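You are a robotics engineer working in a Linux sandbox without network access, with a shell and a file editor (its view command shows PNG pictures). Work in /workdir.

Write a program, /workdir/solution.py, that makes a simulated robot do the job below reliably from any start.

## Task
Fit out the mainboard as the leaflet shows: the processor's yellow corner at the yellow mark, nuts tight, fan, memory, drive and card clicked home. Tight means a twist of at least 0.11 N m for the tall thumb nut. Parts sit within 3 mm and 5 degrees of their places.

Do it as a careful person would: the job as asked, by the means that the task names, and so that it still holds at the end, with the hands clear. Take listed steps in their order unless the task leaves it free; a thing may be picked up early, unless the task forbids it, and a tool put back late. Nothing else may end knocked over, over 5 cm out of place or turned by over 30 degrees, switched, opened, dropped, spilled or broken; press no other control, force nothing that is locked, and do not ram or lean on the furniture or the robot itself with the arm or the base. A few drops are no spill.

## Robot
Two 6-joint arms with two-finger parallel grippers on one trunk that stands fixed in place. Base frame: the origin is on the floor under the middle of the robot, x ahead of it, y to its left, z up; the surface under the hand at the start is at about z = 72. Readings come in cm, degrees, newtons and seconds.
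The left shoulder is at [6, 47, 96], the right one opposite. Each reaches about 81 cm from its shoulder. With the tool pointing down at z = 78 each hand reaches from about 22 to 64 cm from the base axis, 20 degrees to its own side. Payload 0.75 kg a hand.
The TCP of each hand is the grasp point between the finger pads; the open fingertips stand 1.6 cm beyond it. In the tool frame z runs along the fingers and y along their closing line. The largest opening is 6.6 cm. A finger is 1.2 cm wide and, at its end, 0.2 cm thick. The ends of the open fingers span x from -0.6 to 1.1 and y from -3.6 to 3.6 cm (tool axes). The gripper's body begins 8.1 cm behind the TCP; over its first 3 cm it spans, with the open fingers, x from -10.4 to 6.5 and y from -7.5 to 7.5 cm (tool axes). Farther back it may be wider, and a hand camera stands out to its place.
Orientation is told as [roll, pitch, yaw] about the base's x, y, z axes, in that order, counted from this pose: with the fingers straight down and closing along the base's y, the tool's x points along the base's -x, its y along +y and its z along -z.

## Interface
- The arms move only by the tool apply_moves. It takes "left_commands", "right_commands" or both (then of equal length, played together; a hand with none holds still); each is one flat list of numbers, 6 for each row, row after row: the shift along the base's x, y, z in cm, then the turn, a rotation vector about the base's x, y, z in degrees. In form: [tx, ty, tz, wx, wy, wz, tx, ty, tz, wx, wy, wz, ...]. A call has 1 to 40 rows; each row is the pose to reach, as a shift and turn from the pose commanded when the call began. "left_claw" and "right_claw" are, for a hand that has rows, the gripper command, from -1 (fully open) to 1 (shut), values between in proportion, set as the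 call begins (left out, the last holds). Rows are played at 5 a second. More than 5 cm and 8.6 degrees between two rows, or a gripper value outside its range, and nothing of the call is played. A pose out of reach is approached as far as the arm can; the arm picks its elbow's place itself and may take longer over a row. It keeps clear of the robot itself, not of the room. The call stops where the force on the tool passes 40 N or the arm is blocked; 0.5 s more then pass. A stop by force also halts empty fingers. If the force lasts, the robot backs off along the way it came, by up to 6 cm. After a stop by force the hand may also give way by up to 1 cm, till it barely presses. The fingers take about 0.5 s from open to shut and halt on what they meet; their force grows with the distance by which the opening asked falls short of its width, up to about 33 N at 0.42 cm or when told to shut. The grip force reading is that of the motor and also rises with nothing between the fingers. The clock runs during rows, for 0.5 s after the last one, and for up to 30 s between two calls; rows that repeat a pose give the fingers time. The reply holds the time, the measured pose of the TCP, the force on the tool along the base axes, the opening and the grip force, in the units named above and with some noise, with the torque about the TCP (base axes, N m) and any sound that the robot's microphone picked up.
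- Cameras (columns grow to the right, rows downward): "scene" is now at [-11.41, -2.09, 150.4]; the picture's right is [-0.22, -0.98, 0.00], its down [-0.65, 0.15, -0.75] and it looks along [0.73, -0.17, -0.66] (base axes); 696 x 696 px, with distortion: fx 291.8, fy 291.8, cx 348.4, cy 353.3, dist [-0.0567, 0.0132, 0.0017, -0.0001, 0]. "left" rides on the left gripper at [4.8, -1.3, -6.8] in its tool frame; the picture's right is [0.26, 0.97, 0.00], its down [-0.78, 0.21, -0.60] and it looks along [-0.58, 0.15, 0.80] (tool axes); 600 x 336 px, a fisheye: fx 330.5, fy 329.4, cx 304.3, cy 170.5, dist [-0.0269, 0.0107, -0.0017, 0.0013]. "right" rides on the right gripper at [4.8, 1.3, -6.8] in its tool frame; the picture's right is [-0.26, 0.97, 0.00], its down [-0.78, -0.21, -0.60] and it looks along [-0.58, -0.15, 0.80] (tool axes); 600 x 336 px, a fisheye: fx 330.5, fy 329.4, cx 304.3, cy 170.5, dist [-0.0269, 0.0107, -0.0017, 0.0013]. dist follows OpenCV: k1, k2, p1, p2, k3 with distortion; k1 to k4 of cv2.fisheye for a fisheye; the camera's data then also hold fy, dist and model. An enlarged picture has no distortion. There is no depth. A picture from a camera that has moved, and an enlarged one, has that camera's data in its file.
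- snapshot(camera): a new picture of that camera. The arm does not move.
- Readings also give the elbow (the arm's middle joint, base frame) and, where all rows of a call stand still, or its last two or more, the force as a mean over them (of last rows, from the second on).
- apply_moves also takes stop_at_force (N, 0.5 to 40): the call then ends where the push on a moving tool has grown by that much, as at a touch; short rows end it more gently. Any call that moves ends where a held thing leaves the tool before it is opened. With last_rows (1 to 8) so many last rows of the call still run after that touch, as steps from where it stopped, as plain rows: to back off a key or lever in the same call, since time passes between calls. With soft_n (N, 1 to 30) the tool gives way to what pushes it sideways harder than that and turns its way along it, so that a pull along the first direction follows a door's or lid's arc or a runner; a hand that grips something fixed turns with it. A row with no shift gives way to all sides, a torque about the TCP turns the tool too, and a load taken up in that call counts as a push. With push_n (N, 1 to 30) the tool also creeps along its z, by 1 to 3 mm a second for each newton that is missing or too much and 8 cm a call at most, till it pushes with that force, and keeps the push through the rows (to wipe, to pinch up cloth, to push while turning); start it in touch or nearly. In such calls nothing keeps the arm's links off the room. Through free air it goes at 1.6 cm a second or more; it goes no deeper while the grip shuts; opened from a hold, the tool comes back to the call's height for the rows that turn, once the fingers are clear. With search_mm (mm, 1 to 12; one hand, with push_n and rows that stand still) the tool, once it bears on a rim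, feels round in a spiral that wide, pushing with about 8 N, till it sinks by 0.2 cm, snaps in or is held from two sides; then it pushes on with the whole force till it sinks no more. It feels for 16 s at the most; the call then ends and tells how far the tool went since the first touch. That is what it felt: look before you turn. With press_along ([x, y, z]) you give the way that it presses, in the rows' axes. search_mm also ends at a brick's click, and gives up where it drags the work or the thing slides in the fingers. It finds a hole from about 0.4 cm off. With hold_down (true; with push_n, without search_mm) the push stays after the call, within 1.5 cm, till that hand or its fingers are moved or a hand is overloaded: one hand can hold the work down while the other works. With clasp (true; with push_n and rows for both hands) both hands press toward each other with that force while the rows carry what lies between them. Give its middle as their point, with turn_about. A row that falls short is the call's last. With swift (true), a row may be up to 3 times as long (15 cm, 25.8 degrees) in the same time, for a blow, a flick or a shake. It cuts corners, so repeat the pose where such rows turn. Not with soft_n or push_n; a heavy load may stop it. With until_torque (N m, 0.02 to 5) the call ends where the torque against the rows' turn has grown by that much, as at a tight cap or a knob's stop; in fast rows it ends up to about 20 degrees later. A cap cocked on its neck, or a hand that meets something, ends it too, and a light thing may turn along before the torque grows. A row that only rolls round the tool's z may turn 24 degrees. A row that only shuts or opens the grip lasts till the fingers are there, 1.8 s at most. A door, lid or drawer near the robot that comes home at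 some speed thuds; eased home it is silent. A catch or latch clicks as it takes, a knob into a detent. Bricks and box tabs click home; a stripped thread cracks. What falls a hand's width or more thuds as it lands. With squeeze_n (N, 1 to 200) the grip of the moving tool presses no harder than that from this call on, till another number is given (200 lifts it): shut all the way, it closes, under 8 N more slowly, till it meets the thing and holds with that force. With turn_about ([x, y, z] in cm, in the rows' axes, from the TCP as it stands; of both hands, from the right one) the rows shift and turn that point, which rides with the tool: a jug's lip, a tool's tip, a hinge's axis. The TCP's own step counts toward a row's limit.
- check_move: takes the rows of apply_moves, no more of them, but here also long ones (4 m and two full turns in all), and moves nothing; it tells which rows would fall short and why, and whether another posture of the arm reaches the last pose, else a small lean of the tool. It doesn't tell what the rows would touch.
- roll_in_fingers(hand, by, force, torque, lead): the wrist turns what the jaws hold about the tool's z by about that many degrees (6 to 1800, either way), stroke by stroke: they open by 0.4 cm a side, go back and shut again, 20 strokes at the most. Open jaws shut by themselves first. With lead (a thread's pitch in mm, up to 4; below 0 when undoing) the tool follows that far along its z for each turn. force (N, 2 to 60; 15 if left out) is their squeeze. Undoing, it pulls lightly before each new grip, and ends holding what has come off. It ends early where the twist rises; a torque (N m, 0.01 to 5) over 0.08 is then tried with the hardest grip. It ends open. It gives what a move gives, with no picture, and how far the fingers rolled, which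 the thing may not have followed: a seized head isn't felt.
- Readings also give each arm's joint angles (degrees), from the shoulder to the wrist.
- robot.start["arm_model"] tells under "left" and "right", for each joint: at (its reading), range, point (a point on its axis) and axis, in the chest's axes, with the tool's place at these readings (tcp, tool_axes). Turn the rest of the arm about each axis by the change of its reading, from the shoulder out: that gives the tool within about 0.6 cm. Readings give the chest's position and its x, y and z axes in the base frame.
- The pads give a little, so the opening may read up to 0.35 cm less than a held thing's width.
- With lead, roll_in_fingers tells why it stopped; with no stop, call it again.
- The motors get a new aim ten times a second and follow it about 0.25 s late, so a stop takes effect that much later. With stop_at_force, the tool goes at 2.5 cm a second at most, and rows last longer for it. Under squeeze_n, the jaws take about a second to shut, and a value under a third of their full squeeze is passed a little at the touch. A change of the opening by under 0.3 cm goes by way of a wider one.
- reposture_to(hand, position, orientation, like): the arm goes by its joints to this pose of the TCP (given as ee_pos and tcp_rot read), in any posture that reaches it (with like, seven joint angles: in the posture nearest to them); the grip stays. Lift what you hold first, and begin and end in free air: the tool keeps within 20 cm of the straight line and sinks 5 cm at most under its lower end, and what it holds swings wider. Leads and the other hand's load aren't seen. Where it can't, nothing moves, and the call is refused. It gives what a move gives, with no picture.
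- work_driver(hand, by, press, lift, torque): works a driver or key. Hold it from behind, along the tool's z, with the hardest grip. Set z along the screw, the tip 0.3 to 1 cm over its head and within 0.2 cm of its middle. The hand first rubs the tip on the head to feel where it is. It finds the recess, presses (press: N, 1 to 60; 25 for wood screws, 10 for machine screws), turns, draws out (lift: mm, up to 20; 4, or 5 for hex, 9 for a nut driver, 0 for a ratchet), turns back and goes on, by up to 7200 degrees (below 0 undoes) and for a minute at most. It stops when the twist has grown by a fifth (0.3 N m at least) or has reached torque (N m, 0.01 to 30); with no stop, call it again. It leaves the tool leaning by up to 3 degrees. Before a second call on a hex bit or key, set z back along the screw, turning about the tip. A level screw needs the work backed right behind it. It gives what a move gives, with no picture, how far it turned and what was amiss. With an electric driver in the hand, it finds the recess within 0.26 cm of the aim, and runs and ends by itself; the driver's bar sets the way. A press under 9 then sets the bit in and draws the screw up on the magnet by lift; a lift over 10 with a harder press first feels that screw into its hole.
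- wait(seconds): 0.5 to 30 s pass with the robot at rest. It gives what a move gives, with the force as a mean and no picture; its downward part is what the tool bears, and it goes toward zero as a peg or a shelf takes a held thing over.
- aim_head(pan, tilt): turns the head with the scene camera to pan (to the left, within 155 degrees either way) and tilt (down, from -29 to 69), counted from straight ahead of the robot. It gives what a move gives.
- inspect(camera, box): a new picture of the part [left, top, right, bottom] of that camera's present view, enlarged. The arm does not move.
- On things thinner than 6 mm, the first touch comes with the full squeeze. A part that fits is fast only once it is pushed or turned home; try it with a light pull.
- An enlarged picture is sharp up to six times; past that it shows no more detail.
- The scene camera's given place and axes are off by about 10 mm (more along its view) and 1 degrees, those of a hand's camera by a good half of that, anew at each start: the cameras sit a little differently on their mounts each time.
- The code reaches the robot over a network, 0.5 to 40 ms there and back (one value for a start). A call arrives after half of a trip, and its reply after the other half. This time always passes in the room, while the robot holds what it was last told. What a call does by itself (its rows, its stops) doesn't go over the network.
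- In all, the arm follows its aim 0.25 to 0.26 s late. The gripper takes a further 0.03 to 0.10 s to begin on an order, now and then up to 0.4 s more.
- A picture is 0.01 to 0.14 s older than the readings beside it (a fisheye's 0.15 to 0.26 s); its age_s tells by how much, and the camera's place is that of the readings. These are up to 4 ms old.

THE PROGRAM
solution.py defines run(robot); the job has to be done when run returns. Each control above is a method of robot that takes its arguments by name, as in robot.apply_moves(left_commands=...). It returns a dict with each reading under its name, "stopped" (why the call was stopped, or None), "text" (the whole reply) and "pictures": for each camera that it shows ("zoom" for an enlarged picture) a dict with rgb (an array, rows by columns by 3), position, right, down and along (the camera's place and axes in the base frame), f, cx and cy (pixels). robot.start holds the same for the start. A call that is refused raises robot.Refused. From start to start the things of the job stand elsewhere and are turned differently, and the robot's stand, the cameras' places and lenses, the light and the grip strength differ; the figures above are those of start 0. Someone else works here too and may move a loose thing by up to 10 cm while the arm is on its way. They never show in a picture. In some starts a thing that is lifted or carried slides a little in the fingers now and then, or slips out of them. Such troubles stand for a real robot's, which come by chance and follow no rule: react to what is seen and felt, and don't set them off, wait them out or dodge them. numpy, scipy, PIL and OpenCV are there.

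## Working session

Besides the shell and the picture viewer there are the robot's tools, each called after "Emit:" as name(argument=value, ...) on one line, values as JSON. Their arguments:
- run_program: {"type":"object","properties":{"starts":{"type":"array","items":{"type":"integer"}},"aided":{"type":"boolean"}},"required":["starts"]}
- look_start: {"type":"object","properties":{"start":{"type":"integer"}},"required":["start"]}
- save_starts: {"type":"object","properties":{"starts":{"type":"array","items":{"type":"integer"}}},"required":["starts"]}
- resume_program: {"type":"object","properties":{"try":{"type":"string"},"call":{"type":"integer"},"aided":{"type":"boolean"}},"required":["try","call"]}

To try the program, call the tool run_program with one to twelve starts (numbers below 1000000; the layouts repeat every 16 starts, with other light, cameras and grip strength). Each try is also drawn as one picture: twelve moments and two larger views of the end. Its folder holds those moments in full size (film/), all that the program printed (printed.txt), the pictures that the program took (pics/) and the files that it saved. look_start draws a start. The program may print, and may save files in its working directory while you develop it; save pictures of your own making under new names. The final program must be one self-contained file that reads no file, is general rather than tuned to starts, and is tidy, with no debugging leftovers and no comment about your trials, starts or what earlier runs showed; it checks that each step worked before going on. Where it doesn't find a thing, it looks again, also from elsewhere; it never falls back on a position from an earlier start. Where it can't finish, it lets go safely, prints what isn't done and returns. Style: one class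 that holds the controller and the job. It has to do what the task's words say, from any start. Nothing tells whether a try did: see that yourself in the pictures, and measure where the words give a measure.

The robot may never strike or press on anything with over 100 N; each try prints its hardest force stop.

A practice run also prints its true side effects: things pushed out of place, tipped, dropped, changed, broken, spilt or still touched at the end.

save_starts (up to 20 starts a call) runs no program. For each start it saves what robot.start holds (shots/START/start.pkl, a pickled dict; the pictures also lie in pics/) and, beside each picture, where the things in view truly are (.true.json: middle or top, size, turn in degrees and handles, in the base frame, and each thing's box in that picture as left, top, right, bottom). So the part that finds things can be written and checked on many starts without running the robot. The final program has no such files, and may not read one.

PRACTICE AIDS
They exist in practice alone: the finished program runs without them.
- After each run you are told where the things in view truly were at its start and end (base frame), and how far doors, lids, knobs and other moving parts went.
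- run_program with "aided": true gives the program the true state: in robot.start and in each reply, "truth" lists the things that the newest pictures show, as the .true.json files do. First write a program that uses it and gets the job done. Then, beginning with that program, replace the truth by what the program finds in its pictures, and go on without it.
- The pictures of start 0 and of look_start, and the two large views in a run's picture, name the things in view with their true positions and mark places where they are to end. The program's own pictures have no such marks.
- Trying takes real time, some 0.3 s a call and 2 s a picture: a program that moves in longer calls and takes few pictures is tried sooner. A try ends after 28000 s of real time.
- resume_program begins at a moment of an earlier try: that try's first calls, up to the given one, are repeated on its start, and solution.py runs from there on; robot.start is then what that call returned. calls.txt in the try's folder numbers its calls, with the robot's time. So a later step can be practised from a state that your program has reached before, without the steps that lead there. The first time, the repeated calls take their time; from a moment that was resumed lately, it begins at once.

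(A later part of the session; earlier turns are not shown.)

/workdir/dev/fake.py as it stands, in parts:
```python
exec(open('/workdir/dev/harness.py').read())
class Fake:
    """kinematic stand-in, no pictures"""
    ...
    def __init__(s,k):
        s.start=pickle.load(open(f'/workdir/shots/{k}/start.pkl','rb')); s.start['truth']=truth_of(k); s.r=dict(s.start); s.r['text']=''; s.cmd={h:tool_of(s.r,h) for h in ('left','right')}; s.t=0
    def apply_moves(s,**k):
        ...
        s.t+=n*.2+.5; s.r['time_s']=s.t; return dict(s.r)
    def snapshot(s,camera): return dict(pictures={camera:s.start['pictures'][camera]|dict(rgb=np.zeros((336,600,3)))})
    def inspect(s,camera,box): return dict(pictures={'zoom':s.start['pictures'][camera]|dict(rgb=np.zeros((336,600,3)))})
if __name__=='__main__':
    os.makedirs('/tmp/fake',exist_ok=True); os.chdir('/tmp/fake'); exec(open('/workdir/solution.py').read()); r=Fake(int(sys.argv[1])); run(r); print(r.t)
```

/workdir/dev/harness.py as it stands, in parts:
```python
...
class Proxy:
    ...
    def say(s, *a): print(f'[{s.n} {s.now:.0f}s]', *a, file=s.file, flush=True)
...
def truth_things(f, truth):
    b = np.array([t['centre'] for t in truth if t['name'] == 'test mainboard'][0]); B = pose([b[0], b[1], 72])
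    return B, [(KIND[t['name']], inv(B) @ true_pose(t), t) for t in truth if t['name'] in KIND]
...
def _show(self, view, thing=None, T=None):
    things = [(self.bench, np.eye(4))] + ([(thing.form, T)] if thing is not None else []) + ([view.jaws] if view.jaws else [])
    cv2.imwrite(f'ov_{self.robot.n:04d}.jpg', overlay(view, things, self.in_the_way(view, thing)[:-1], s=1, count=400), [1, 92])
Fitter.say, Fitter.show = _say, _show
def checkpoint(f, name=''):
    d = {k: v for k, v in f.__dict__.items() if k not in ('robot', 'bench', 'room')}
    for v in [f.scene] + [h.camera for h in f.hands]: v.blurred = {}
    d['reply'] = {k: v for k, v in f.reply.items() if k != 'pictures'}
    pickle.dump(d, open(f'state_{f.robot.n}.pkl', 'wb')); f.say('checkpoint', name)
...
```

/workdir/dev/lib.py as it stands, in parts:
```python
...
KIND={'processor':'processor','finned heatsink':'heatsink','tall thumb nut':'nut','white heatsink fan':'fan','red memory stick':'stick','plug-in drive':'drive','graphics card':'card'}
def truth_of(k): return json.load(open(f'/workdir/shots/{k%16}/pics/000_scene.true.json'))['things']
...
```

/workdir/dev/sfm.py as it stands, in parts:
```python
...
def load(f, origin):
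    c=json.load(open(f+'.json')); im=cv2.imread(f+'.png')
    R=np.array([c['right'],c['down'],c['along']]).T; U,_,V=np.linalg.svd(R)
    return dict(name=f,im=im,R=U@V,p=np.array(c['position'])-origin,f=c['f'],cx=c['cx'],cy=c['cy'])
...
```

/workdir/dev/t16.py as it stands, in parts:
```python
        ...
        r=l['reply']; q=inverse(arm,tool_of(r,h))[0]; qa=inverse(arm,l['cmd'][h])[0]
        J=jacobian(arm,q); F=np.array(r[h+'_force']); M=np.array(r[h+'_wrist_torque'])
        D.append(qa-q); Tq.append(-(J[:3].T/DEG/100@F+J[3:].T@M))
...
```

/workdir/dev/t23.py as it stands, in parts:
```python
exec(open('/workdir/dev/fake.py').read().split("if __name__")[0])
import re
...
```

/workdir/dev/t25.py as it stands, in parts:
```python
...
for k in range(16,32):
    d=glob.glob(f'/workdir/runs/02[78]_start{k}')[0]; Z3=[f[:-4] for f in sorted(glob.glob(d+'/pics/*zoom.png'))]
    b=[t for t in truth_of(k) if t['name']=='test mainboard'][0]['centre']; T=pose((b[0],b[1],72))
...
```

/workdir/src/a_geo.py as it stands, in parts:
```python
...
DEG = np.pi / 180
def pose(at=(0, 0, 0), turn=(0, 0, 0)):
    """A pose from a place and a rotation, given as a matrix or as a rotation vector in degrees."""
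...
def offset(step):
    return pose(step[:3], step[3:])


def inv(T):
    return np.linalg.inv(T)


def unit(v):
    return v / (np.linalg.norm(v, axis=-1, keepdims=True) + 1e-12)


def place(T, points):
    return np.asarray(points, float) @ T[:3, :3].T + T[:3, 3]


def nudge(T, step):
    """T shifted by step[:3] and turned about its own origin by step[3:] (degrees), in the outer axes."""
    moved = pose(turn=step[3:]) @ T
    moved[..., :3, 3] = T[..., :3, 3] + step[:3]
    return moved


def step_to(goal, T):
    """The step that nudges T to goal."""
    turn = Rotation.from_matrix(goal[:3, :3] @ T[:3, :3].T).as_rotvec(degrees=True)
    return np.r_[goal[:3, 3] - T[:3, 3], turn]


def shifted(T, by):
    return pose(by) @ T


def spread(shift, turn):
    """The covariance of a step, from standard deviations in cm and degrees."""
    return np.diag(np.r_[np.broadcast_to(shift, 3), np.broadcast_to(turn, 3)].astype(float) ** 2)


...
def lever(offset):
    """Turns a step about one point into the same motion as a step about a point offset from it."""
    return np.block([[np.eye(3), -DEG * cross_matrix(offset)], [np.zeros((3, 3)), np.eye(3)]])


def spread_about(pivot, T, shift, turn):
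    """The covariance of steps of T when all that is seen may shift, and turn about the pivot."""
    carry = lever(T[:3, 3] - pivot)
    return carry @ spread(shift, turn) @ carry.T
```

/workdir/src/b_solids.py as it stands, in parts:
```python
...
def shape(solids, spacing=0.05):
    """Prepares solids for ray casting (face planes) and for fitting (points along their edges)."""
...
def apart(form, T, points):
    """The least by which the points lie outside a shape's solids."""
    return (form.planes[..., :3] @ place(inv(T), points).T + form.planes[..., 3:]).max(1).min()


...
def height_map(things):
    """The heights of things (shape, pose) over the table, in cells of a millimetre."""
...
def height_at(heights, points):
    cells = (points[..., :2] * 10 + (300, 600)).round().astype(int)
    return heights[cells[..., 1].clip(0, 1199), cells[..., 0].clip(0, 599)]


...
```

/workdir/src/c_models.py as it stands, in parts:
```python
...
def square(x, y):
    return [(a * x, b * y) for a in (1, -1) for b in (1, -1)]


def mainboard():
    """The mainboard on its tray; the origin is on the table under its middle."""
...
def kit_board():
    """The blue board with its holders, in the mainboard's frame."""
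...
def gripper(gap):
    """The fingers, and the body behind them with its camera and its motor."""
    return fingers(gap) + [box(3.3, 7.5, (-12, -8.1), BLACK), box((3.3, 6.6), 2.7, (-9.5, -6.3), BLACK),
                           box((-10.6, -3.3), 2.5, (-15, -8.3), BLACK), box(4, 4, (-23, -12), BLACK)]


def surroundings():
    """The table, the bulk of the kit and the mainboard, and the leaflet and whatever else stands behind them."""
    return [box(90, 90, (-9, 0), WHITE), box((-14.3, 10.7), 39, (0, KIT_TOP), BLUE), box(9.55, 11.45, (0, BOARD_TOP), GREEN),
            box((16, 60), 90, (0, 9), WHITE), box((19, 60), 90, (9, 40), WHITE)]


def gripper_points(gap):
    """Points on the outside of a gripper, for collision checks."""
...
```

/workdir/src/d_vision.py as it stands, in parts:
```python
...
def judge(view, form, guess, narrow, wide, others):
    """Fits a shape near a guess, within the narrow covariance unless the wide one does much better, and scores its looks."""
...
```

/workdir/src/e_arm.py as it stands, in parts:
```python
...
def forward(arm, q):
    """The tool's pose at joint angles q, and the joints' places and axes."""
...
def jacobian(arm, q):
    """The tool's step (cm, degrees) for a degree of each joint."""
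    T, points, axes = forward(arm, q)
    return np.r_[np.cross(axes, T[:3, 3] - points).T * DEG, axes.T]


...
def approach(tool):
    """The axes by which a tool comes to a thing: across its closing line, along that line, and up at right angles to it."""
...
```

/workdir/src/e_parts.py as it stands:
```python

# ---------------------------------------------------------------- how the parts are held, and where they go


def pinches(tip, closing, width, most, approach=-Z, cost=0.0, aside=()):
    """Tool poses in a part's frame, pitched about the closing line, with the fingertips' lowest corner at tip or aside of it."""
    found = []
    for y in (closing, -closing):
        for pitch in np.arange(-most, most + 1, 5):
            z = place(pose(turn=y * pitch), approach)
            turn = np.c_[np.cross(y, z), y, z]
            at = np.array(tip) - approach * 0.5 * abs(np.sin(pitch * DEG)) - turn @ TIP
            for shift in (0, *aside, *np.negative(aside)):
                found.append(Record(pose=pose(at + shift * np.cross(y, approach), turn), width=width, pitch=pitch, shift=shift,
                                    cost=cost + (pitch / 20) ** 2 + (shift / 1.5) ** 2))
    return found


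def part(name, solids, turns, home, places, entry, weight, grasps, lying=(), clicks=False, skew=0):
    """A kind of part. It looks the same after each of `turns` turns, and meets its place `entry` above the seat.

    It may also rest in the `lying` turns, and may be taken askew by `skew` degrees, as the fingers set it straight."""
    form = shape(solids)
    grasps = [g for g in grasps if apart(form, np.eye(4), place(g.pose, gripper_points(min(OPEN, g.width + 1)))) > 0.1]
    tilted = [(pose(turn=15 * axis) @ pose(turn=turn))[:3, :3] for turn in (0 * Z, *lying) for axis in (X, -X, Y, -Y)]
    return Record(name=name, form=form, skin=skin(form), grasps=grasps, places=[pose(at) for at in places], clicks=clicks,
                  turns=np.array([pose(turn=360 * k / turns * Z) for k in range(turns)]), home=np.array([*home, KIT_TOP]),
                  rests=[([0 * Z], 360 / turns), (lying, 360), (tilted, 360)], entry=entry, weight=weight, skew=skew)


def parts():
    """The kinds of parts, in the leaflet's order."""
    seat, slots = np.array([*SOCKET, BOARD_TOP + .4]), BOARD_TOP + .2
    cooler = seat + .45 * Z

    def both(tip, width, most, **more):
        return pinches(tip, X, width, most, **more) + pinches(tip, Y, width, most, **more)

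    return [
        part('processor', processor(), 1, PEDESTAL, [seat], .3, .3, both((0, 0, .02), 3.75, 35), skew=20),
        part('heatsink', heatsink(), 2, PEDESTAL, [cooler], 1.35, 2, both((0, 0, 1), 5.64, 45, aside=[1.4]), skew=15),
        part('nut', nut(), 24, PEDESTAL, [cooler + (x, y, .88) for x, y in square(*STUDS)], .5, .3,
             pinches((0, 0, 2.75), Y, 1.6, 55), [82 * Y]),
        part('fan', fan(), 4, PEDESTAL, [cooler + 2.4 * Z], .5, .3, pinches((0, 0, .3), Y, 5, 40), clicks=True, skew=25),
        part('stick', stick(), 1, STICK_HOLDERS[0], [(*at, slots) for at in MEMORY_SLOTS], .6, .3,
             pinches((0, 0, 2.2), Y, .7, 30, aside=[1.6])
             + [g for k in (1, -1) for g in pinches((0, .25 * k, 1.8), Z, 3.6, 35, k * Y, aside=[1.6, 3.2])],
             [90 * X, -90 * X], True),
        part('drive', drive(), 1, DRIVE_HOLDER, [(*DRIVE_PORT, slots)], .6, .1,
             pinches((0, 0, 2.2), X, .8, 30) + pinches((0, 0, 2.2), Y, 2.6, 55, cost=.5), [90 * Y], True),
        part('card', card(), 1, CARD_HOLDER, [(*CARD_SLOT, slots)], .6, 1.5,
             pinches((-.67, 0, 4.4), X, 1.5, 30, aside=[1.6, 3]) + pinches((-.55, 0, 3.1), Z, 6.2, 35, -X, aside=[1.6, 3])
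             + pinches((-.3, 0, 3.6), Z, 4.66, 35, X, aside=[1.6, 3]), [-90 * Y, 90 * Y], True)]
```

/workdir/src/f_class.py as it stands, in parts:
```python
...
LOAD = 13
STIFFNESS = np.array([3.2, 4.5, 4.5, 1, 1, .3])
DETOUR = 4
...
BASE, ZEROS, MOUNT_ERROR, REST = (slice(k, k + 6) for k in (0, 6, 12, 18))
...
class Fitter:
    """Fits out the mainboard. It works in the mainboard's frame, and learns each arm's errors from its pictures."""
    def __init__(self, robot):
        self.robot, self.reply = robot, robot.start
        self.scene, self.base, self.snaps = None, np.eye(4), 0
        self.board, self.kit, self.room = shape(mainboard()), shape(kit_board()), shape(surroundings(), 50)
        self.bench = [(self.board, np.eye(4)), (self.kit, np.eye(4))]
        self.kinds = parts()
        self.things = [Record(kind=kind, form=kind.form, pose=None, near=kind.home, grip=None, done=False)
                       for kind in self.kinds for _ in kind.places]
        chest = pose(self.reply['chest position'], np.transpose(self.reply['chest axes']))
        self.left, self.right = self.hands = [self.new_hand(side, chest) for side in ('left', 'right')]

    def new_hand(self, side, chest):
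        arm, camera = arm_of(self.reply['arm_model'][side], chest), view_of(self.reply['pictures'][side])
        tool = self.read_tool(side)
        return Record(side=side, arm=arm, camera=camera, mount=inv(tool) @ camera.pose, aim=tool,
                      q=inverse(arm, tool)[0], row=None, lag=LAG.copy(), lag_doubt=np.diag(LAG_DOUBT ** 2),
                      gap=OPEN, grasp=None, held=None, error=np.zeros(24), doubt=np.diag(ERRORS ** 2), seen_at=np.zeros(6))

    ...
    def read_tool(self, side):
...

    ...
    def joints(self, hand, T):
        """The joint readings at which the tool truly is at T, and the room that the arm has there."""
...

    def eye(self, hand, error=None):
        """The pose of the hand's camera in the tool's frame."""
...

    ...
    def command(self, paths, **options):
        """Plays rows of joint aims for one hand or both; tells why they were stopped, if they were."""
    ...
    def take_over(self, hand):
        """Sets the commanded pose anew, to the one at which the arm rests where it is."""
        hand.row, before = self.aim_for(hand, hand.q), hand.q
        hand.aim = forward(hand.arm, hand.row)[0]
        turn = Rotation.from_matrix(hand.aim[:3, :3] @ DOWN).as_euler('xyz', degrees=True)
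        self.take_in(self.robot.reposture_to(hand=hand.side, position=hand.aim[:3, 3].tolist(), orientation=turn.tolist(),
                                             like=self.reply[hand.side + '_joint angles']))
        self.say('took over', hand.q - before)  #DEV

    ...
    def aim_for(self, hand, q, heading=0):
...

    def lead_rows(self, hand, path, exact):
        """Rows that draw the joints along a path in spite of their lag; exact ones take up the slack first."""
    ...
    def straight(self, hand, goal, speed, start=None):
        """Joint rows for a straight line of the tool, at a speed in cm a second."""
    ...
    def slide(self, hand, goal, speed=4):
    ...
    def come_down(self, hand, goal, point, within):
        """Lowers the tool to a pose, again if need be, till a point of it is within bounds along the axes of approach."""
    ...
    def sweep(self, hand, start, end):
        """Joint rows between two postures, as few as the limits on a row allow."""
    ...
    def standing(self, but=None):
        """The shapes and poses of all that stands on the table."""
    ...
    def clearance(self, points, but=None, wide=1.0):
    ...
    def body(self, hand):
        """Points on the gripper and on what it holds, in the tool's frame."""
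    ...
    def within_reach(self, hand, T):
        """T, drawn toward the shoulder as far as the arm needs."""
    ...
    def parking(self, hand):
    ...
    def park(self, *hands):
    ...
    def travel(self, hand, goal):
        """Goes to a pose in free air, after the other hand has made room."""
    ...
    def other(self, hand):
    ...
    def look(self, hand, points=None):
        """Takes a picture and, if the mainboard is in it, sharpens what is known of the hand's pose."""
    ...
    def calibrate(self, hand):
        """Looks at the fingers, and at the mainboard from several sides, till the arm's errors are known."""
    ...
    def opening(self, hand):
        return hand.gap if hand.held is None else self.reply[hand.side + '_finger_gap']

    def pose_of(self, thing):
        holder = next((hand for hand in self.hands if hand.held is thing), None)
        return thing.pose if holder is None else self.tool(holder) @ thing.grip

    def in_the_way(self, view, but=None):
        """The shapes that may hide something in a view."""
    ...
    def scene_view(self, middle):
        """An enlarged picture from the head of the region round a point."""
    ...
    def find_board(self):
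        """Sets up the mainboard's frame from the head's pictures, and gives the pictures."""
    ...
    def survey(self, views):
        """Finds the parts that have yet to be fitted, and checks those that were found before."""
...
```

```bash
cd /workdir; cat > src/g_handle.py <<'E'

    # ------------------------------------------------------------ planning

    def reach_cost(self, hand, T):
        """What it costs the arm to work at tool poses and just above them; infinite where it can't."""
        room = np.minimum(self.joints(hand, T)[1], self.joints(hand, shifted(T, 4 * Z))[1])
        return np.where((room > 3) & (T[..., 2, 2] < -0.5), (12 / room.clip(3)) ** 2, np.inf)

    def crowding(self, T, gap, but):
        """What it costs that the gripper is near other things at T; infinite where it would touch them."""
        clear = self.clearance(place(shifted(T, 0.4 * Z), gripper_points(gap)), but)
        return 0.1 / clear if clear > 0.15 else np.inf

    def ways(self, hand, thing, at, skew=0):
        """For each grasp of a thing at a pose: its least cost, and the thing's like pose and the skew that go with it."""
        kind = thing.kind
        choices = [(T, angle) for T in at @ kind.turns for angle in np.unique(np.linspace(-skew, skew, 5))]
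        tools = np.array([T @ pose(turn=angle * Z) for T, angle in choices]) @ np.array([g.pose for g in kind.grasps])[:, None]
        costs = self.reach_cost(hand, tools) + [abs(angle) / 3 for _, angle in choices]
        costs[np.abs(tools[..., 2, 1]) > 0.55] = np.inf
        best = np.zeros(len(costs), int)
        for g, row in enumerate(costs):
            for best[g] in np.argsort(row)[:np.isfinite(row).sum()]:
                row[best[g]] += self.crowding(tools[g, best[g]], kind.grasps[g].gap, thing)
                if np.isfinite(row[best[g]]):
                    break
        return Record(cost=costs[np.arange(len(costs)), best] + [g.cost for g in kind.grasps], choice=[choices[k] for k in best])

    def free_spots(self, thing):
        """Upright poses on the blue board or the pedestal where a thing has room, the handiest for both arms first."""
        kind, heights = thing.kind, height_map(self.standing(thing))
        spots = np.array([PEDESTAL] + [(x, y) for x in np.arange(-13, 10) for y in np.arange(-30, 31)])
        middle = height_at(heights, spots[:, None] + square(.7, .7))
        level = middle.max(1)
        firm = (middle.min(1) == level) & ((np.abs(level - KIT_TOP) < 0.01) | (np.arange(len(spots)) == 0))
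        shoulders = np.array([place(self.base, hand.arm.shoulder)[:2] for hand in self.hands])
        order = np.argsort(np.linalg.norm(spots[:, None] - shoulders, axis=2).max(1))
        turns = np.array([pose(turn=yaw * Z) for yaw in np.arange(0, 360 / len(kind.turns), 15)])
        poses = np.array([pose((*spots[k], level[k])) for k in order if firm[k]])[:, None] @ turns
        low, high = kind.form.low.min(0) - 0.6, kind.form.high.max(0) + 0.6
        foot = np.array([(x, y, 0, 1) for x in np.linspace(low[0], high[0], 12) for y in np.linspace(low[1], high[1], 12)])
        under = height_at(heights, np.einsum('syij,fj->syfi', poses[..., :2, :], foot)).max(-1)
        return poses[under < poses[..., 2, 3] + 0.01][:200000 // (len(kind.turns) * len(kind.grasps))]

    def by_way_of_the_table(self, thing, take, give, limit):
        """The best move that sets a thing down where it can be taken up in a better way, if it costs less than limit."""
        kind, spots = thing.kind, self.free_spots(thing)
        if not len(spots):
            return None
        tools = (spots[:, None] @ kind.turns)[:, :, None] @ np.array([grasp.pose for grasp in kind.grasps])
        there = np.stack([self.reach_cost(hand, tools) for hand in self.hands], 1)
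        ease = 0.7 * np.array([grasp.cost for grasp in kind.grasps])
        legs = [(there + np.array([way.cost - less for way in ways])[:, None]).reshape(len(spots), -1)
                for ways, less in ((take, ease), (give, 0))]
        total = legs[0].min(1) + legs[1].min(1) + DETOUR
        for k in np.argsort(total)[:min(300, (total < limit).sum())]:
            picks = [np.unravel_index(leg[k].argmin(), there.shape[1:]) for leg in legs]
            if np.isfinite(sum(self.crowding(tools[k, t, g], kind.grasps[g].gap, thing) for _, t, g in picks)):
                h, t, g = picks[0]
                return Record(cost=total[k], h=h, g=g, to=spots[k] @ kind.turns[t], last=False, meeting=None)

    def meeting(self, grasps):
        """Where the left and the right hand can both hold a thing with these grasps: its pose and the cost."""
        axes = np.array([grasp.pose[:3, 2] for grasp in grasps])
        down, across = unit(axes[0] + axes[1]), unit(axes[0] - axes[1])
        upright = inv(pose(grasps[0].pose[:3, 3], np.c_[np.cross(across, down), -across, -down]))
        poses = np.array([self.base @ pose((x, y, TABLE + 19), yaw * Z) @ pose(turn=-lean * Y) @ upright
                          for x in (28, 33, 38) for y in (-8, 0, 8) for yaw in (-25, 0, 25) for lean in (0, 15)])
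        costs = sum(self.reach_cost(hand, poses @ grasp.pose) + self.reach_cost(hand, poses @ grasp.pose @ pose(-8 * Z))
                    for hand, grasp in zip(self.hands, grasps)) / 2
        return poses[costs.argmin()], costs.min()

    def from_hand_to_hand(self, thing, take, give, limit):
        """The best move in which one hand passes a thing to the other, if it costs less than limit."""
        grasps = thing.kind.grasps
        jaws = {gap: shape(gripper(gap), 9) for gap in {size for grasp in grasps for size in (grasp.width, grasp.gap)}}
        total, best = np.array([take[h].cost[:, None] + give[1 - h].cost for h in (0, 1)]) + DETOUR + 2, None
        for h, g, second in zip(*np.unravel_index(np.argsort(total, None), total.shape)):
            if not total[h, g, second] < limit:
                break
            pair = grasps[g], grasps[second]
            if 0.35 > pair[0].pose[:3, 2] @ pair[1].pose[:3, 2] > -0.35 and all(
                    apart(jaws[a.width], a.pose, place(b.pose @ pose(-back * Z), gripper_points(size))) > 0.4
                    for a, b in (pair, pair[::-1]) for size, back in ((b.width, 0), (b.gap, 0), (b.gap, 1.5))):
                meeting, cost = self.meeting(pair[::1 - 2 * h])
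                if total[h, g, second] + cost < limit:
                    limit = total[h, g, second] + cost - 0.5
                    best = Record(cost=limit + 0.5, h=h, g=g, to=give[1 - h].choice[second][0], last=True,
                                  meeting=meeting, regrasp=pair[1])
        return best

    def plan(self, thing, goal):
        """The next move of a thing: straight to its goal, from hand to hand, or by way of the table."""
        kind = thing.kind
        take = [self.ways(hand, thing, thing.pose, kind.skew) for hand in self.hands]
        give = [self.ways(hand, thing, goal) for hand in self.hands]
        cost = np.array([a.cost + b.cost for a, b in zip(take, give)]) - [grasp.cost for grasp in kind.grasps]
        h, g = np.unravel_index(np.where(np.isnan(cost), np.inf, cost).argmin(), cost.shape)
        move = Record(cost=cost[h, g], h=h, g=g, to=give[h].choice[g][0], last=True, meeting=None)
        if kind.stands and move.cost > DETOUR:
            move = self.by_way_of_the_table(thing, take, give, move.cost) or move
        if move.cost > 3 * DETOUR:
            move = self.from_hand_to_hand(thing, take, give, move.cost) or move
        move.thing, move.hand, move.grasp = thing, self.hands[move.h], kind.grasps[move.g]
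        thing.pose, move.skew = take[move.h].choice[move.g]
        return move

    # ------------------------------------------------------------ taking and putting

    def sight(self, hand, thing, shift, turn, margin=None):
        """Looks at a thing and corrects its pose, which is known to about so many cm and degrees unless it was disturbed."""
        corners = place(self.pose_of(thing), thing.kind.skin)
        view = self.look(hand, margin and (corners[:, None] + margin * np.r_[np.eye(3), -np.eye(3)]).reshape(-1, 3))
        prior, holder, tool = self.pose_of(thing), self.holder(thing), self.tool(hand)
        if holder is hand:
            covs = [spread_about(place(tool, TIP), prior, tool, [a, .05, a], [1, b, 1]) for a, b in ((shift, turn), (.6, 12))]
        else:
            covs = [spread_about(corners.mean(0), prior, np.eye(4), a, b) for a, b in ((shift, turn), (.5 + shift, 8))]
        found = judge(view, thing.form, prior, *covs, self.bench + self.in_the_way(view, thing))
        self.say('sight', thing.kind.name, view.placed, found.rival, found.count, step_to(found.pose, prior))  #DEV
        self.show(view, thing, found.pose)  #DEV
        if found.support < 0.45 or found.score < 0.1:
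            raise RuntimeError(f"the {thing.kind.name} isn't where it was")
        if holder:
            thing.grip = inv(self.tool(holder)) @ found.pose
        else:
            thing.pose = found.pose
        return step_to(found.pose @ pose(thing.form.centre), prior @ pose(thing.form.centre))

    def set_gap(self, hand, gap):
        hand.gap = gap
        self.command([(hand, [hand.row])])

    def set_load(self, hand, thing):
        hand.held = thing
        hand.lag[LOAD], hand.lag_doubt[LOAD], hand.lag_doubt[:, LOAD] = 0, 0, 0
        if thing:
            hand.lag[LOAD], hand.lag_doubt[LOAD, LOAD] = thing.kind.weight, (0.5 * thing.kind.weight) ** 2

    def grips(self, hand):
        return -0.5 < self.reply[hand.side + '_finger_gap'] - hand.grasp.width < 0.4

    def over(self, thing, tool, more):
        """The tool's pose, drawn back till the fingertips clear a thing by so much."""
        up = approach(tool)[:, 2]
        near = place(self.pose_of(thing), thing.kind.skin) - place(tool, TIP)
        return shifted(tool, up * ((near @ up)[np.abs(near @ approach(tool)[:, 0]) < 3].max(initial=0) + more))

    def close_on(self, hand, thing, grasp, skew=0):
        """Brings the open fingers down round a thing, looking on the way, and shuts them."""
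        def target():
            return self.pose_of(thing) @ pose(turn=skew * Z) @ grasp.pose

        self.come_down(hand, self.over(thing, target(), 0.6), TIP, (.3, .3, 1))
        self.sight(hand, thing, .15, 1, 2)
        miss = self.come_down(hand, target(), TIP, (.2, min(.2, (grasp.gap - grasp.width) / 4), .12))
        self.say('at grasp', step_to(target(), self.tool(hand)))  #DEV
        if miss > 3:
            raise RuntimeError(f"the fingers don't get round the {thing.kind.name}")
        self.set_gap(hand, 0)
        self.say('gap', self.reply[hand.side + '_finger_gap'], self.reply[hand.side + '_grip_force'])  #DEV
        if not self.grips(hand):
            raise RuntimeError(f'the fingers missed the {thing.kind.name}')
        tip = pose(TIP)
        free = step_to(inv(self.tool(hand)) @ target() @ tip, tip) * [1, 0, 1, 0, 1, 0]
        return nudge(tip, free) @ inv(grasp.pose @ tip)

    def pick(self, move):
        """Takes up a thing, unless a closer look calls for a new plan."""
        hand, thing = move.hand, move.thing
        hand.grasp, hand.gap = move.grasp, OPEN if move.skew else move.grasp.gap
        self.travel(hand, self.over(thing, thing.pose @ pose(turn=move.skew * Z) @ move.grasp.pose, 2.6))
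        level = np.abs(thing.pose[2, :3]).max() > 0.9995
        change = self.sight(hand, thing, .5, (1, 1, 2) if level else 4)
        if np.linalg.norm(change[:3]) > 1.5 or np.linalg.norm(change[3:]) > 6:
            return
        thing.grip = self.close_on(hand, thing, move.grasp, move.skew)
        hand.source, thing.pose = self.tool(hand) @ thing.grip, None
        self.set_load(hand, thing)
        self.slide(hand, shifted(self.tool(hand), 2.5 * Z))
        self.sight(hand, thing, .1, 1, 2)

    def hand_over(self, move):
        """Passes the held thing to the other hand, in free air."""
        giver, taker, thing = move.hand, self.other(move.hand), move.thing
        taker.grasp, taker.gap = move.regrasp, move.regrasp.gap
        self.travel(giver, move.meeting @ inv(thing.grip))
        self.sight(giver, thing, .1, 1)
        self.travel(taker, self.pose_of(thing) @ move.regrasp.pose @ pose(-8 * Z))
        self.sight(taker, thing, .6, 3)
        self.slide(taker, self.over(thing, self.pose_of(thing) @ move.regrasp.pose, 2.5), 8)
        self.sight(taker, thing, .25, 2)
        thing.grip, taker.source = self.close_on(taker, thing, move.regrasp), thing.kind.home
        self.set_load(giver, None)
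        self.set_load(taker, thing)
        self.set_gap(giver, move.grasp.gap)
        self.slide(giver, self.tool(giver) @ pose(-8 * Z), 6)
        self.park(giver)
        self.sight(taker, thing, .15, 2)

    def bear_down(self, hand, to, force):
        """Lowers the held thing toward a pose and presses it down with about that force."""
        path, count = self.straight(hand, to @ inv(hand.held.grip), 2), int(force / 5) + 1
        tip = forward(hand.arm, path[-1])[0][:3, :3] @ TIP
        lead = (lever(tip) @ jacobian(hand.arm, path[-1]))[2] * -force / (100 * DEG * STIFFNESS)
        rows = self.lead_rows(hand, path, True)[0][:-2]
        rows = [*np.linspace(hand.row, rows[0], int(np.abs(rows[0] - hand.row).max() / 3) + 2)[1:-1], *rows]
        rows += [rows[-1] + lead * (k + 1) / count for k in range(count)]
        self.press(hand, rows + rows[-1:] * 2)
        self.say('down', force, step_to(to, self.pose_of(hand.held)), self.reply[hand.side + '_force'])  #DEV

    def feel_in(self, hand, force):
        """Feels round for the place right under the held thing, and pushes it in."""
        down = inv(offset(hand.error[BASE]) @ self.base)[:3, :3] @ -Z
        self.press(hand, [hand.row] * 3, push_n=force, search_mm=4, press_along=down.tolist())

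    def press(self, hand, rows, **options):
        """Plays rows in touch with the mainboard, which may shift a little under them."""
        self.command([(hand, rows)], **options)
        for each in self.hands:
            each.doubt[BASE, BASE] += spread((1, 1, 0), (0, 0, 3)) * (0.2 if options else 0.03) ** 2
        if not self.grips(hand):
            raise RuntimeError('the fingers lost their hold')

    def relax(self, hand):
        self.command([(hand, np.linspace(hand.row, self.aim_for(hand, hand.q), 4)[1:])])

    def line_up(self, hand, to, height):
        """Brings the held thing right above a pose."""
        thing = hand.held
        self.travel(hand, shifted(to, (height + 2) * Z) @ inv(thing.grip))
        self.sight(hand, thing, .08, 1, 3)
        self.come_down(hand, shifted(to, (height + 1) * Z) @ inv(thing.grip), thing.grip[:3, 3], 1)
        self.sight(hand, thing, .06, .7, 2)
        self.come_down(hand, shifted(to, (height + 0.4) * Z) @ inv(thing.grip), thing.grip[:3, 3], (.1, .1, .4))
        self.say('settled', step_to(shifted(to, (height + .4) * Z), self.pose_of(thing)))  #DEV

    def let_go(self, hand):
        thing = hand.held
        self.relax(hand)
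        thing.pose = self.pose_of(thing)
        self.set_load(hand, None)
        self.set_gap(hand, hand.grasp.gap)
        self.slide(hand, self.over(thing, self.tool(hand), 1))

    def sits(self, thing, goal):
        """Whether a thing is seen to be down in its place."""
        off = min((step_to(self.pose_of(thing) @ turn, goal) for turn in thing.kind.turns), key=lambda step: abs(step[5]))
        self.say('sits', off)  #DEV
        return np.hypot(*off[:2]) < 0.17 and off[2] < 0.55 * thing.kind.entry and np.hypot(*off[3:5]) < 3.5 and (
            abs(off[5]) < 3 or len(thing.kind.turns) > 4)

    def click_home(self, hand, goal):
        """Presses the held thing down ever harder till it is heard to snap in."""
        thing, snaps = hand.held, self.snaps
        self.bear_down(hand, goal, 1)
        for force in (8, 15, 22):
            if self.snaps == snaps and force == 15 and self.pose_of(thing)[2, 3] > goal[2, 3] + 0.35:
                self.feel_in(hand, 10)
            if self.snaps == snaps:
                here = self.pose_of(thing)
                self.bear_down(hand, shifted(here, min(goal[2, 3] - here[2, 3], 0) * Z), force)
        return self.snaps > snaps

    def lay_in(self, hand, goal):
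        """Lowers the held thing into its place, and feels for the place if the thing stays on its rim."""
        thing = hand.held
        self.bear_down(hand, goal, 1)
        for feel in (True, False):
            self.relax(hand)
            self.sight(hand, thing, .08, 1, 3)
            if self.sits(thing, goal):
                return True
            if feel:
                self.feel_in(hand, 6)

    def put(self, hand, move):
        """Sets the held thing down as planned, and tells whether it is now in its place."""
        thing, kind = move.thing, move.thing.kind
        self.line_up(hand, move.to, kind.entry if move.last else 0.1)
        checkpoint(self, 'lined')  #DEV
        if not move.last:
            self.bear_down(hand, move.to, 1)
        elif not (self.click_home if kind.clicks else self.lay_in)(hand, move.to):
            raise RuntimeError(f"the {kind.name} doesn't go home")
        thing.done = move.last and kind.clicks
        self.let_go(hand)
        self.sight(hand, thing, .15, 1.5, 2)
        if thing.done: self.sits(thing, move.to)  #DEV
        if thing.done or move.last and self.sits(thing, move.to):
            thing.done, thing.pose = True, move.to

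    def put_back(self, hand):
        """Returns the held thing to where it came from."""
        self.travel(hand, shifted(hand.source, 2.5 * Z) @ inv(hand.held.grip))
        self.bear_down(hand, hand.source, 1)
        self.let_go(hand)

    # ------------------------------------------------------------ screwing

    def stance(self, thing):
        """The hand, and its most upright pose, with which the fingers can roll all the way round a nut's head."""
        rolls = np.array([pose(turn=angle * Z) @ pose(-TIP) for angle in range(0, 360, 30)])
        options = [(hand, lean, pose(thing.pose[:3, 3] + NUT_GRIP * Z, way * Z) @ pose(turn=lean * Y) @ pose(turn=DOWN) @ rolls)
                   for hand in self.hands for lean in range(0, 45, 5) for way in range(0, 360 if lean else 1, 15)]
        costs = [np.median(self.reach_cost(hand, poses)) + (lean / 12) ** 2 + (hand is not self.move.hand) for hand, lean, poses in options]
        for k in np.argsort(costs)[:np.isfinite(costs).sum()]:
            hand, lean, poses = options[k]
            points = place(pose(-SCREW_TRAVEL * Z), np.concatenate([place(T, gripper_points(NUT_GAP)) for T in poses]))
            self.say('stance', hand.side, lean, self.clearance(points, thing))  #DEV
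            if self.clearance(points, thing) > -0.05:
                return hand, min(poses, key=lambda T: abs(self.joints(hand, T)[0][5] + 130 * hand.arm.sense))
        raise RuntimeError('no hand can turn the nut')

    def swivel(self, hand, point, angle, gap, wait=0):
        """Sets the fingers and rolls the last joint to an angle, while the wrist keeps them on the upright through a point."""
        path = np.tile(hand.q, (int(abs(angle - hand.q[5]) / 24) + 2, 1))
        path[:, 5], hand.gap = np.linspace(hand.q[5], angle, len(path)), gap
        for q in path:
            T = self.tool(hand, q)
            slopes = (lever(T[:3, :3] @ TIP) @ jacobian(hand.arm, q))[:2, 3:5]
            q[3:5] += np.linalg.solve(slopes, (point - place(T, TIP))[:2])
        rows = [np.r_[hand.row[:3], row[3:]] for row in self.lead_rows(hand, path, False)[0]]
        self.command([(hand, rows[:1] * wait + rows[1:-3])], swift=True)

    def screw_down(self, thing):
        """Runs a nut down its stud stroke by stroke, and goes on till the shut fingers slip on it several times over."""
        hand, stance = self.stance(thing)
        hand.gap, grip, twists, turned = NUT_GAP, thing.pose[:3, 3] + NUT_GRIP * Z, [], 0
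        self.travel(hand, shifted(stance, 2.5 * Z))
        self.look(hand, grip + [(x, y, -3) for x, y in square(5, 5)])
        self.come_down(hand, stance, TIP, .2)
        while len(twists) < 4 and turned < 4500:
            span = 35 if twists else 168 if turned < 2200 else 85
            self.swivel(hand, grip, -span * hand.arm.sense, NUT_GAP, 2 * (span < 168))
            aim = grip - min(turned / 2600, 1) * SCREW_TRAVEL * Z
            if np.linalg.norm(place(self.tool(hand), TIP) - aim) > 0.25:
                self.come_down(hand, shifted(self.tool(hand), aim - place(self.tool(hand), TIP)), TIP, (.25, .25, .15))
            self.swivel(hand, grip, span * hand.arm.sense, 0, 2 * (span < 168))
            twist = STIFFNESS[5] * (span - hand.arm.sense * self.reply[hand.side + '_joint angles'][6])
            twists += [twist] * bool(twist > 0.08 and turned > 1300)
            turned += 2 * span
            self.say('stroke', span, round(twist, 3), round(span - hand.arm.sense * hand.q[5], 2), round(np.dot(self.reply[hand.side + '_wrist_torque'], self.read_tool(hand.side)[:3, 2]), 3), place(self.tool(hand), TIP) - aim, self.reply[hand.side + '_finger_gap'], self.reply[hand.side + '_grip_force'], self.nut_truth(thing))  #DEV
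        self.set_gap(hand, NUT_GAP)
        self.slide(hand, self.over(thing, self.tool(hand), 1))
        thing.pose = seated = shifted(thing.pose, -SCREW_TRAVEL * Z)
        self.sight(hand, thing, .2, 1, 2)
        self.sits(thing, seated)  #DEV
        thing.pose = seated
        self.say('twists', np.array(twists))  #DEV

    # ------------------------------------------------------------ the job

    def recover(self, patient):
        """Gets the hands clear after a mishap. Unless it is patient with a thing that is still held, it looks round anew."""
        for hand in self.hands:
            self.take_over(hand)
            if hand.held and not self.grips(hand):
                hand.held.near = np.r_[self.pose_of(hand.held)[:2, 3], KIT_TOP]
                self.set_load(hand, None)
            if hand.gap == 0 and not hand.held:
                self.set_gap(hand, hand.grasp.gap)
            if self.clearance(place(self.tool(hand), self.body(hand))) < 1.5:
                self.slide(hand, self.within_reach(hand, shifted(self.tool(hand), 2.5 * Z)))
        holder = next((hand for hand in self.hands if hand.held), None)
        if holder and not patient:
            self.put_back(holder)
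        if not (holder and patient):
            self.park(*self.hands)
            self.survey([self.scene_view(middle) for middle in REGIONS])

    def advance(self, kind, goal):
        """Makes the next move that brings a part of this kind to its place."""
        if not any(hand.held for hand in self.hands):
            self.move = min((self.plan(thing, goal) for thing in self.things if thing.kind is kind and not thing.done),
                            key=lambda move: move.cost)
            self.say('PLAN', kind.name, self.move.hand.side, round(self.move.cost, 1), 'pitch', self.move.grasp.pitch, self.move.grasp.shift, 'skew', self.move.skew, self.move.last, self.move.meeting is not None and (self.move.regrasp.pitch, self.move.regrasp.shift))  #DEV
            if np.isinf(self.move.cost):
                raise RuntimeError(f'no hand can get at the {kind.name}')
            self.pick(self.move)
        if self.move.hand.held and self.move.meeting is not None:
            self.hand_over(self.move)
        if self.holder(self.move.thing):
            self.put(self.holder(self.move.thing), self.move)

    def install(self, kind, goal):
        """Brings a part of this kind to its place, trying again after mishaps."""
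        mishaps, self.move = 0, None
        for _ in range(12):
            try:
                self.advance(kind, goal)
            except (RuntimeError, self.robot.Refused) as mishap:
                mishaps += 1
                print(f'Fitting the {kind.name}: {mishap}')
                self.say('MISHAP', mishap)  #DEV
                self.recover(patient=mishaps % 3 > 0)
            if self.move and self.move.thing.done:
                return self.move.thing
        raise RuntimeError(f"the {kind.name} can't be fitted")

    def prepare(self):
        for hand in self.hands:
            self.take_over(hand)
        self.command([(hand, self.sweep(hand, hand.q, self.joints(hand, self.parking(hand))[0])) for hand in self.hands])
        self.survey(self.find_board())
        for hand in self.hands[::-1]:
            self.calibrate(hand)

    def fit_out(self):
        for kind in self.kinds:
            for goal in kind.places:
                if any(thing.done and thing.kind is kind and np.linalg.norm((thing.pose - goal)[:2, 3]) < 1 for thing in self.things): continue  #DEV
                checkpoint(self, kind.name)  #DEV
                thing = self.install(kind, goal)
                if kind.name == 'nut':
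                    checkpoint(self, 'screw')  #DEV
                    self.screw_down(thing)
        self.park(*self.hands)
E
python3 - <<'E'
s=open('/workdir/src/a_geo.py').read()
a=s.index('def spread_about')
s=s[:a]+'''def spread_about(pivot, T, axes, shift, turn):
    """The covariance of steps of T when it may shift along the axes of another pose, and turn about them at a pivot."""
    carry = lever(T[:3, 3] - pivot) @ np.kron(np.eye(2), axes[:3, :3])
    return carry @ spread(shift, turn) @ carry.T
'''
open('/workdir/src/a_geo.py','w').write(s)
s=open('/workdir/src/e_parts.py').read()
s=s.replace("width=width, pitch=pitch, shift=shift,\n","width=width,\n                                    pitch=pitch, shift=shift,  #DEV\n").replace("cost=cost + (pitch / 20) ** 2 + (shift / 1.5) ** 2))","gap=min(OPEN, width + 1.2), cost=cost + (pitch / 20) ** 2 + (shift / 1.5) ** 2))")
s=s.replace("home=np.array([*home, KIT_TOP]),","home=home,").replace("entry=entry, weight=weight, skew=skew)","entry=entry, weight=weight, skew=skew,\n                  stands=home[1, 3] > 0)")
s=s.replace("    cooler = seat + .45 * Z\n","    cooler, pedestal = seat + .45 * Z, pose((*PEDESTAL, KIT_TOP + 1))\n").replace("(), 1, PEDESTAL,","(), 1, pedestal,").replace("2, PEDESTAL,","2, pedestal,").replace("24, PEDESTAL,","24, pedestal,").replace("4, PEDESTAL,","4, pedestal,")
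s=s.replace("1, STICK_HOLDERS[0],","1, pose((*STICK_HOLDERS[0], KIT_TOP), -90 * Z),").replace("1, DRIVE_HOLDER,","1, pose((*DRIVE_HOLDER, KIT_TOP)),").replace("1, CARD_HOLDER,","1, pose((*CARD_HOLDER, KIT_TOP)),")
s=s.replace("(x, y, .88)","(x, y, .45 + SCREW_TRAVEL)")
s=s.replace("where they go\n\n","where they go\n\nSCREW_TRAVEL, NUT_GRIP, NUT_GAP = .43, 2.85, 2.5\n\n",1)
open('/workdir/src/e_parts.py','w').write(s)
s=open('/workdir/src/f_class.py').read()
s=s.replace("near=kind.home,","near=kind.home[:3, 3],").replace("self.scene, self.base, self.snaps = None, np.eye(4), 0","self.scene, self.base, self.snaps, self.move = None, np.eye(4), 0, None")
s=s.replace("gap=OPEN, grasp=None, held=None,","gap=OPEN, grasp=None, held=None, source=None,")
s=s.replace('''    def pose_of(self, thing):
        holder = next((hand for hand in self.hands if hand.held is thing), None)
        return''','''    def holder(self, thing):
        return next((hand for hand in self.hands if hand.held is thing), None)

    def pose_of(self, thing):
        holder = self.holder(thing)
        return''')
open('/workdir/src/f_class.py','w').write(s)

s=open('/workdir/dev/harness.py').read()
s=s.replace("things = [(self.bench, np.eye(4))] +","things = [(self.board, np.eye(4))] +").replace("self.in_the_way(view, thing)[:-1]","self.in_the_way(view, thing)[:-1] + self.bench[1:]")
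a=s.index('def checkpoint'); 
s=s[:a]+'''def _nut_truth(self, thing):
    if not getattr(self.robot, 'watch', False): return ''
    x = [x for x in self.robot.snapshot(camera=self.move.hand.side)['truth'] if x['name'] == 'tall thumb nut']
    p = place(inv(self.base), thing.pose[:3, 3]); a = min(x, key=lambda a: np.linalg.norm(np.array(a['centre']) - p), default=None)
    return a and (a['centre'], a['yaw'])
Fitter.nut_truth = _nut_truth
def checkpoint(f, name=''):
    class Pk(pickle.Pickler):
        def persistent_id(s, o):
            for k in f.kinds:
                if o is k: return ('kind', k.name)
                if o is k.form: return ('form', k.name)
    d = {k: v for k, v in f.__dict__.items() if k not in ('robot', 'bench', 'room', 'board', 'kit', 'kinds')}
    for v in [f.scene] + [h.camera for h in f.hands]: v.blurred = {}; v.rgb = np.zeros(v.rgb.shape, np.uint8)
    d['reply'] = {k: v for k, v in f.reply.items() if k != 'pictures'}
    import gzip
    with gzip.open(f'state_{f.robot.n}.pkl', 'wb') as o: Pk(o).dump(d)
    f.say('checkpoint', name)
def restore(R, run, call):
    import gzip
    f = Fitter.__new__(Fitter); f.kinds = parts(); K = {k.name: k for k in f.kinds}
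    class Up(pickle.Unpickler):
        def persistent_load(s, p): return K[p[1]] if p[0] == 'kind' else K[p[1]].form
    f.__dict__.update(Up(gzip.open(glob.glob(f'/workdir/runs/{run}*/state_{call}.pkl')[0], 'rb')).load())
    f.robot = R; R.n = call; R.now = f.reply['time_s']
    f.board, f.kit, f.room = shape(mainboard()), shape(kit_board()), shape(surroundings(), 50); f.bench = [(f.board, np.eye(4)), (f.kit, np.eye(4))]
    return f
def aided_start(R):
    f = Fitter(R); B, TH = truth_things(f, R.start['truth']); f.base = inv(B)
    for k, T, t in TH: next(x for x in f.things if x.kind.name == k and x.pose is None).pose = T
    return f
'''
open('/workdir/dev/harness.py','w').write(s)
s=open('/workdir/dev/fake.py').read()
s=s.replace("    def snapshot(s,camera)","    def reposture_to(s,**k): return dict(s.r)\n    def snapshot(s,camera)").replace("s.r['text']=''","s.r['text']=''; s.r['stopped']=None")
open('/workdir/dev/fake.py','w').write(s)
E
cat > dev/t28.py <<'E'
# the survey on stored pictures, then plans
exec(open('/workdir/dev/fake.py').read().split("if __name__")[0])
os.makedirs('/tmp/fake',exist_ok=True); os.chdir('/tmp/fake')
def pic(f): c=json.load(open(f[:-4]+'.json')); c['rgb']=cv2.imread(f)[...,::-1]; return c
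for k in map(int,sys.argv[1:]):
    d=glob.glob(f'/workdir/runs/02[78]_start{k}')[0]; R=Fake(k%16); Zs=sorted(glob.glob(d+'/pics/*zoom.png'))
    R.snapshot=lambda camera: dict(pictures={'scene':pic(sorted(glob.glob(d+'/pics/*scene.png'))[-1])})
    R.inspect=lambda camera,box: dict(pictures={'zoom':pic(Zs.pop(0))})
    f=Fitter(Proxy(R)); log=[]; f.say=lambda *a: log.append(a); t0=time.time()
    b=[t for t in truth_of(k) if t['name']=='test mainboard'][0]['centre']; s=''
    try: f.survey(f.find_board())
    except Exception as e: s+=repr(e)+str(log[-3:])
    sc=[a[-1] for a in log if a[0]=='search']
    for t in f.things:
        if t.pose is None: continue
        C=np.array([np.array(x['centre'])-[b[0],b[1],72] for x in truth_of(k) if KIND.get(x['name'])==t.kind.name]); e=C-place(t.pose,t.form.centre); e=e[np.linalg.norm(e,axis=1).argmin()]
        if np.linalg.norm(e)>.25: s+=f' {t.kind.name} {e}'
    print(k,f'{log[0][1]:.2f}',step_to(inv(f.base),pose((b[0],b[1],72)))[[0,1,5]],sc,s,round(time.time()-t0),flush=True)
    pickle.dump([t.pose for t in f.things],open(f'/workdir/dev/found_{k%16}.pkl','wb'))
E
export OMP_NUM_THREADS=1 OPENBLAS_NUM_THREADS=1
(python3 dev/t28.py 16 17 18 19 20 21 22 23 > /tmp/a.txt 2>&1 &  python3 dev/t28.py 24 25 26 27 28 29 30 31 > /tmp/b.txt 2>&1; wait); cat /tmp/a.txt /tmp/b.txt
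```

```text
16 0.24 [0.49 1.58 0.46] [0.34, 0.41, 0.49, 0.53, 0.46, 0.46, 0.4, 0.33, 0.29, 0.0, 0.05, 0.05, 0.13, 0.11, 0.11, 0.12, 0.11, 0.12] IndexError('pop from empty list')[('search', 'drive', array([-3. , 29. ,  1.2]), 1, 0.12), ('search', 'drive', array([-3. , 29. ,  1.2]), 1, 0.11), ('search', 'drive', array([-3. , 29. ,  1.2]), 8, 0.12)] 179
17 0.30 [-0.29 -1.89 -1.18] [0.31, 0.46, 0.46, 0.47, 0.44, 0.28, 0.38, 0.38, 0.38, 0.39, 0.16, 0.41]  30
18 0.27 [-0.31 -0.23 -0.24] [0.36, 0.43, 0.52, 0.53, 0.46, 0.46, 0.33, 0.4, 0.38, 0.37, 0.09, 0.23]  32
19 0.20 [0.82 1.69 0.83] [0.36, 0.41, 0.56, 0.48, 0.37, 0.46, 0.33, 0.33, 0.24, 0.18, 0.02, 0.18, 0.15, 0.13, 0.15, 0.13, 0.08, 0.11] IndexError('pop from empty list')[('search', 'drive', array([-3. , 29. ,  1.2]), 1, 0.13), ('search', 'drive', array([-3. , 29. ,  1.2]), 1, 0.08), ('search', 'drive', array([-3. , 29. ,  1.2]), 8, 0.11)] 176
20 0.29 [-0.07  0.68 -0.05] [0.37, 0.42, 0.49, 0.49, 0.5, 0.46, 0.41, 0.39, 0.37, 0.39, 0.38]  heatsink [ 0.13  0.11 -0.2 ] 27
21 0.24 [-0.32 -1.1  -0.81] [0.36, 0.42, 0.52, 0.54, 0.52, 0.49, 0.37, 0.38, 0.35, 0.33, 0.32]  27
22 0.30 [-0.46  0.71  0.24] [0.4, 0.55, 0.44, 0.32, 0.27, 0.25, 0.41, 0.34, 0.33, 0.27, 0.36]  27
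23 0.33 [2.52 1.23 0.52] [0.3, 0.37, 0.44, 0.43, 0.32, 0.15, 0.0, 0.23, 0.26, 0.38, 0.39, 0.45, 0.0, 0.35]  67
24 0.32 [-0.48  0.71  0.55] [0.36, 0.41, 0.49, 0.48, 0.51, 0.48, 0.35, 0.41, 0.37, 0.41, 0.12, 0.35]  34
25 0.27 [-1.15  0.48 -0.34] [0.33, 0.46, 0.46, 0.46, 0.43, 0.38, 0.41, 0.45, 0.44, 0.3, 0.11, 0.31]  stick [-0.26  0.03 -0.01] 34
26 0.27 [ 0.06 -0.77 -0.01] [0.36, 0.5, 0.5, 0.49, 0.44, 0.3, 0.39, 0.38, 0.33, 0.29, 0.17, 0.32]  36
27 0.33 [-0.5  -0.77  0.49] [0.34, 0.46, 0.5, 0.5, 0.45, 0.47, 0.34, 0.39, 0.32, 0.37, 0.06, 0.12, 0.2]  card [ 0.09  0.36 -0.25] 64
28 0.33 [ 0.97 -1.01  0.12] [0.33, 0.48, 0.45, 0.42, 0.46, 0.28, 0.37, 0.36, 0.34, 0.04, 0.06, 0.05, 0.14, 0.1, 0.16, 0.12, 0.1, 0.1] IndexError('pop from empty list')[('search', 'drive', array([-3. , 29. ,  1.2]), 1, 0.12), ('search', 'drive', array([-3. , 29. ,  1.2]), 1, 0.1), ('search', 'drive', array([-3. , 29. ,  1.2]), 8, 0.1)] 178
29 0.32 [ 0.2  -0.99 -0.11] [0.32, 0.49, 0.53, 0.53, 0.48, 0.51, 0.38, 0.36, 0.36, 0.4, 0.37]  26
30 0.27 [ 0.31 -0.49 -0.48] [0.37, 0.43, 0.49, 0.53, 0.46, 0.5, 0.39, 0.41, 0.36, 0.27, 0.0, 0.3]  stick [-0.28  0.03 -0.01] 32
31 0.26 [0.06 0.23 0.41] [0.37, 0.37, 0.45, 0.43, 0.32, 0.0, 0.24, 0.33, 0.33, 0.32, 0.36, 0.29]  heatsink [ 0.2   0.15 -0.24] 32
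```

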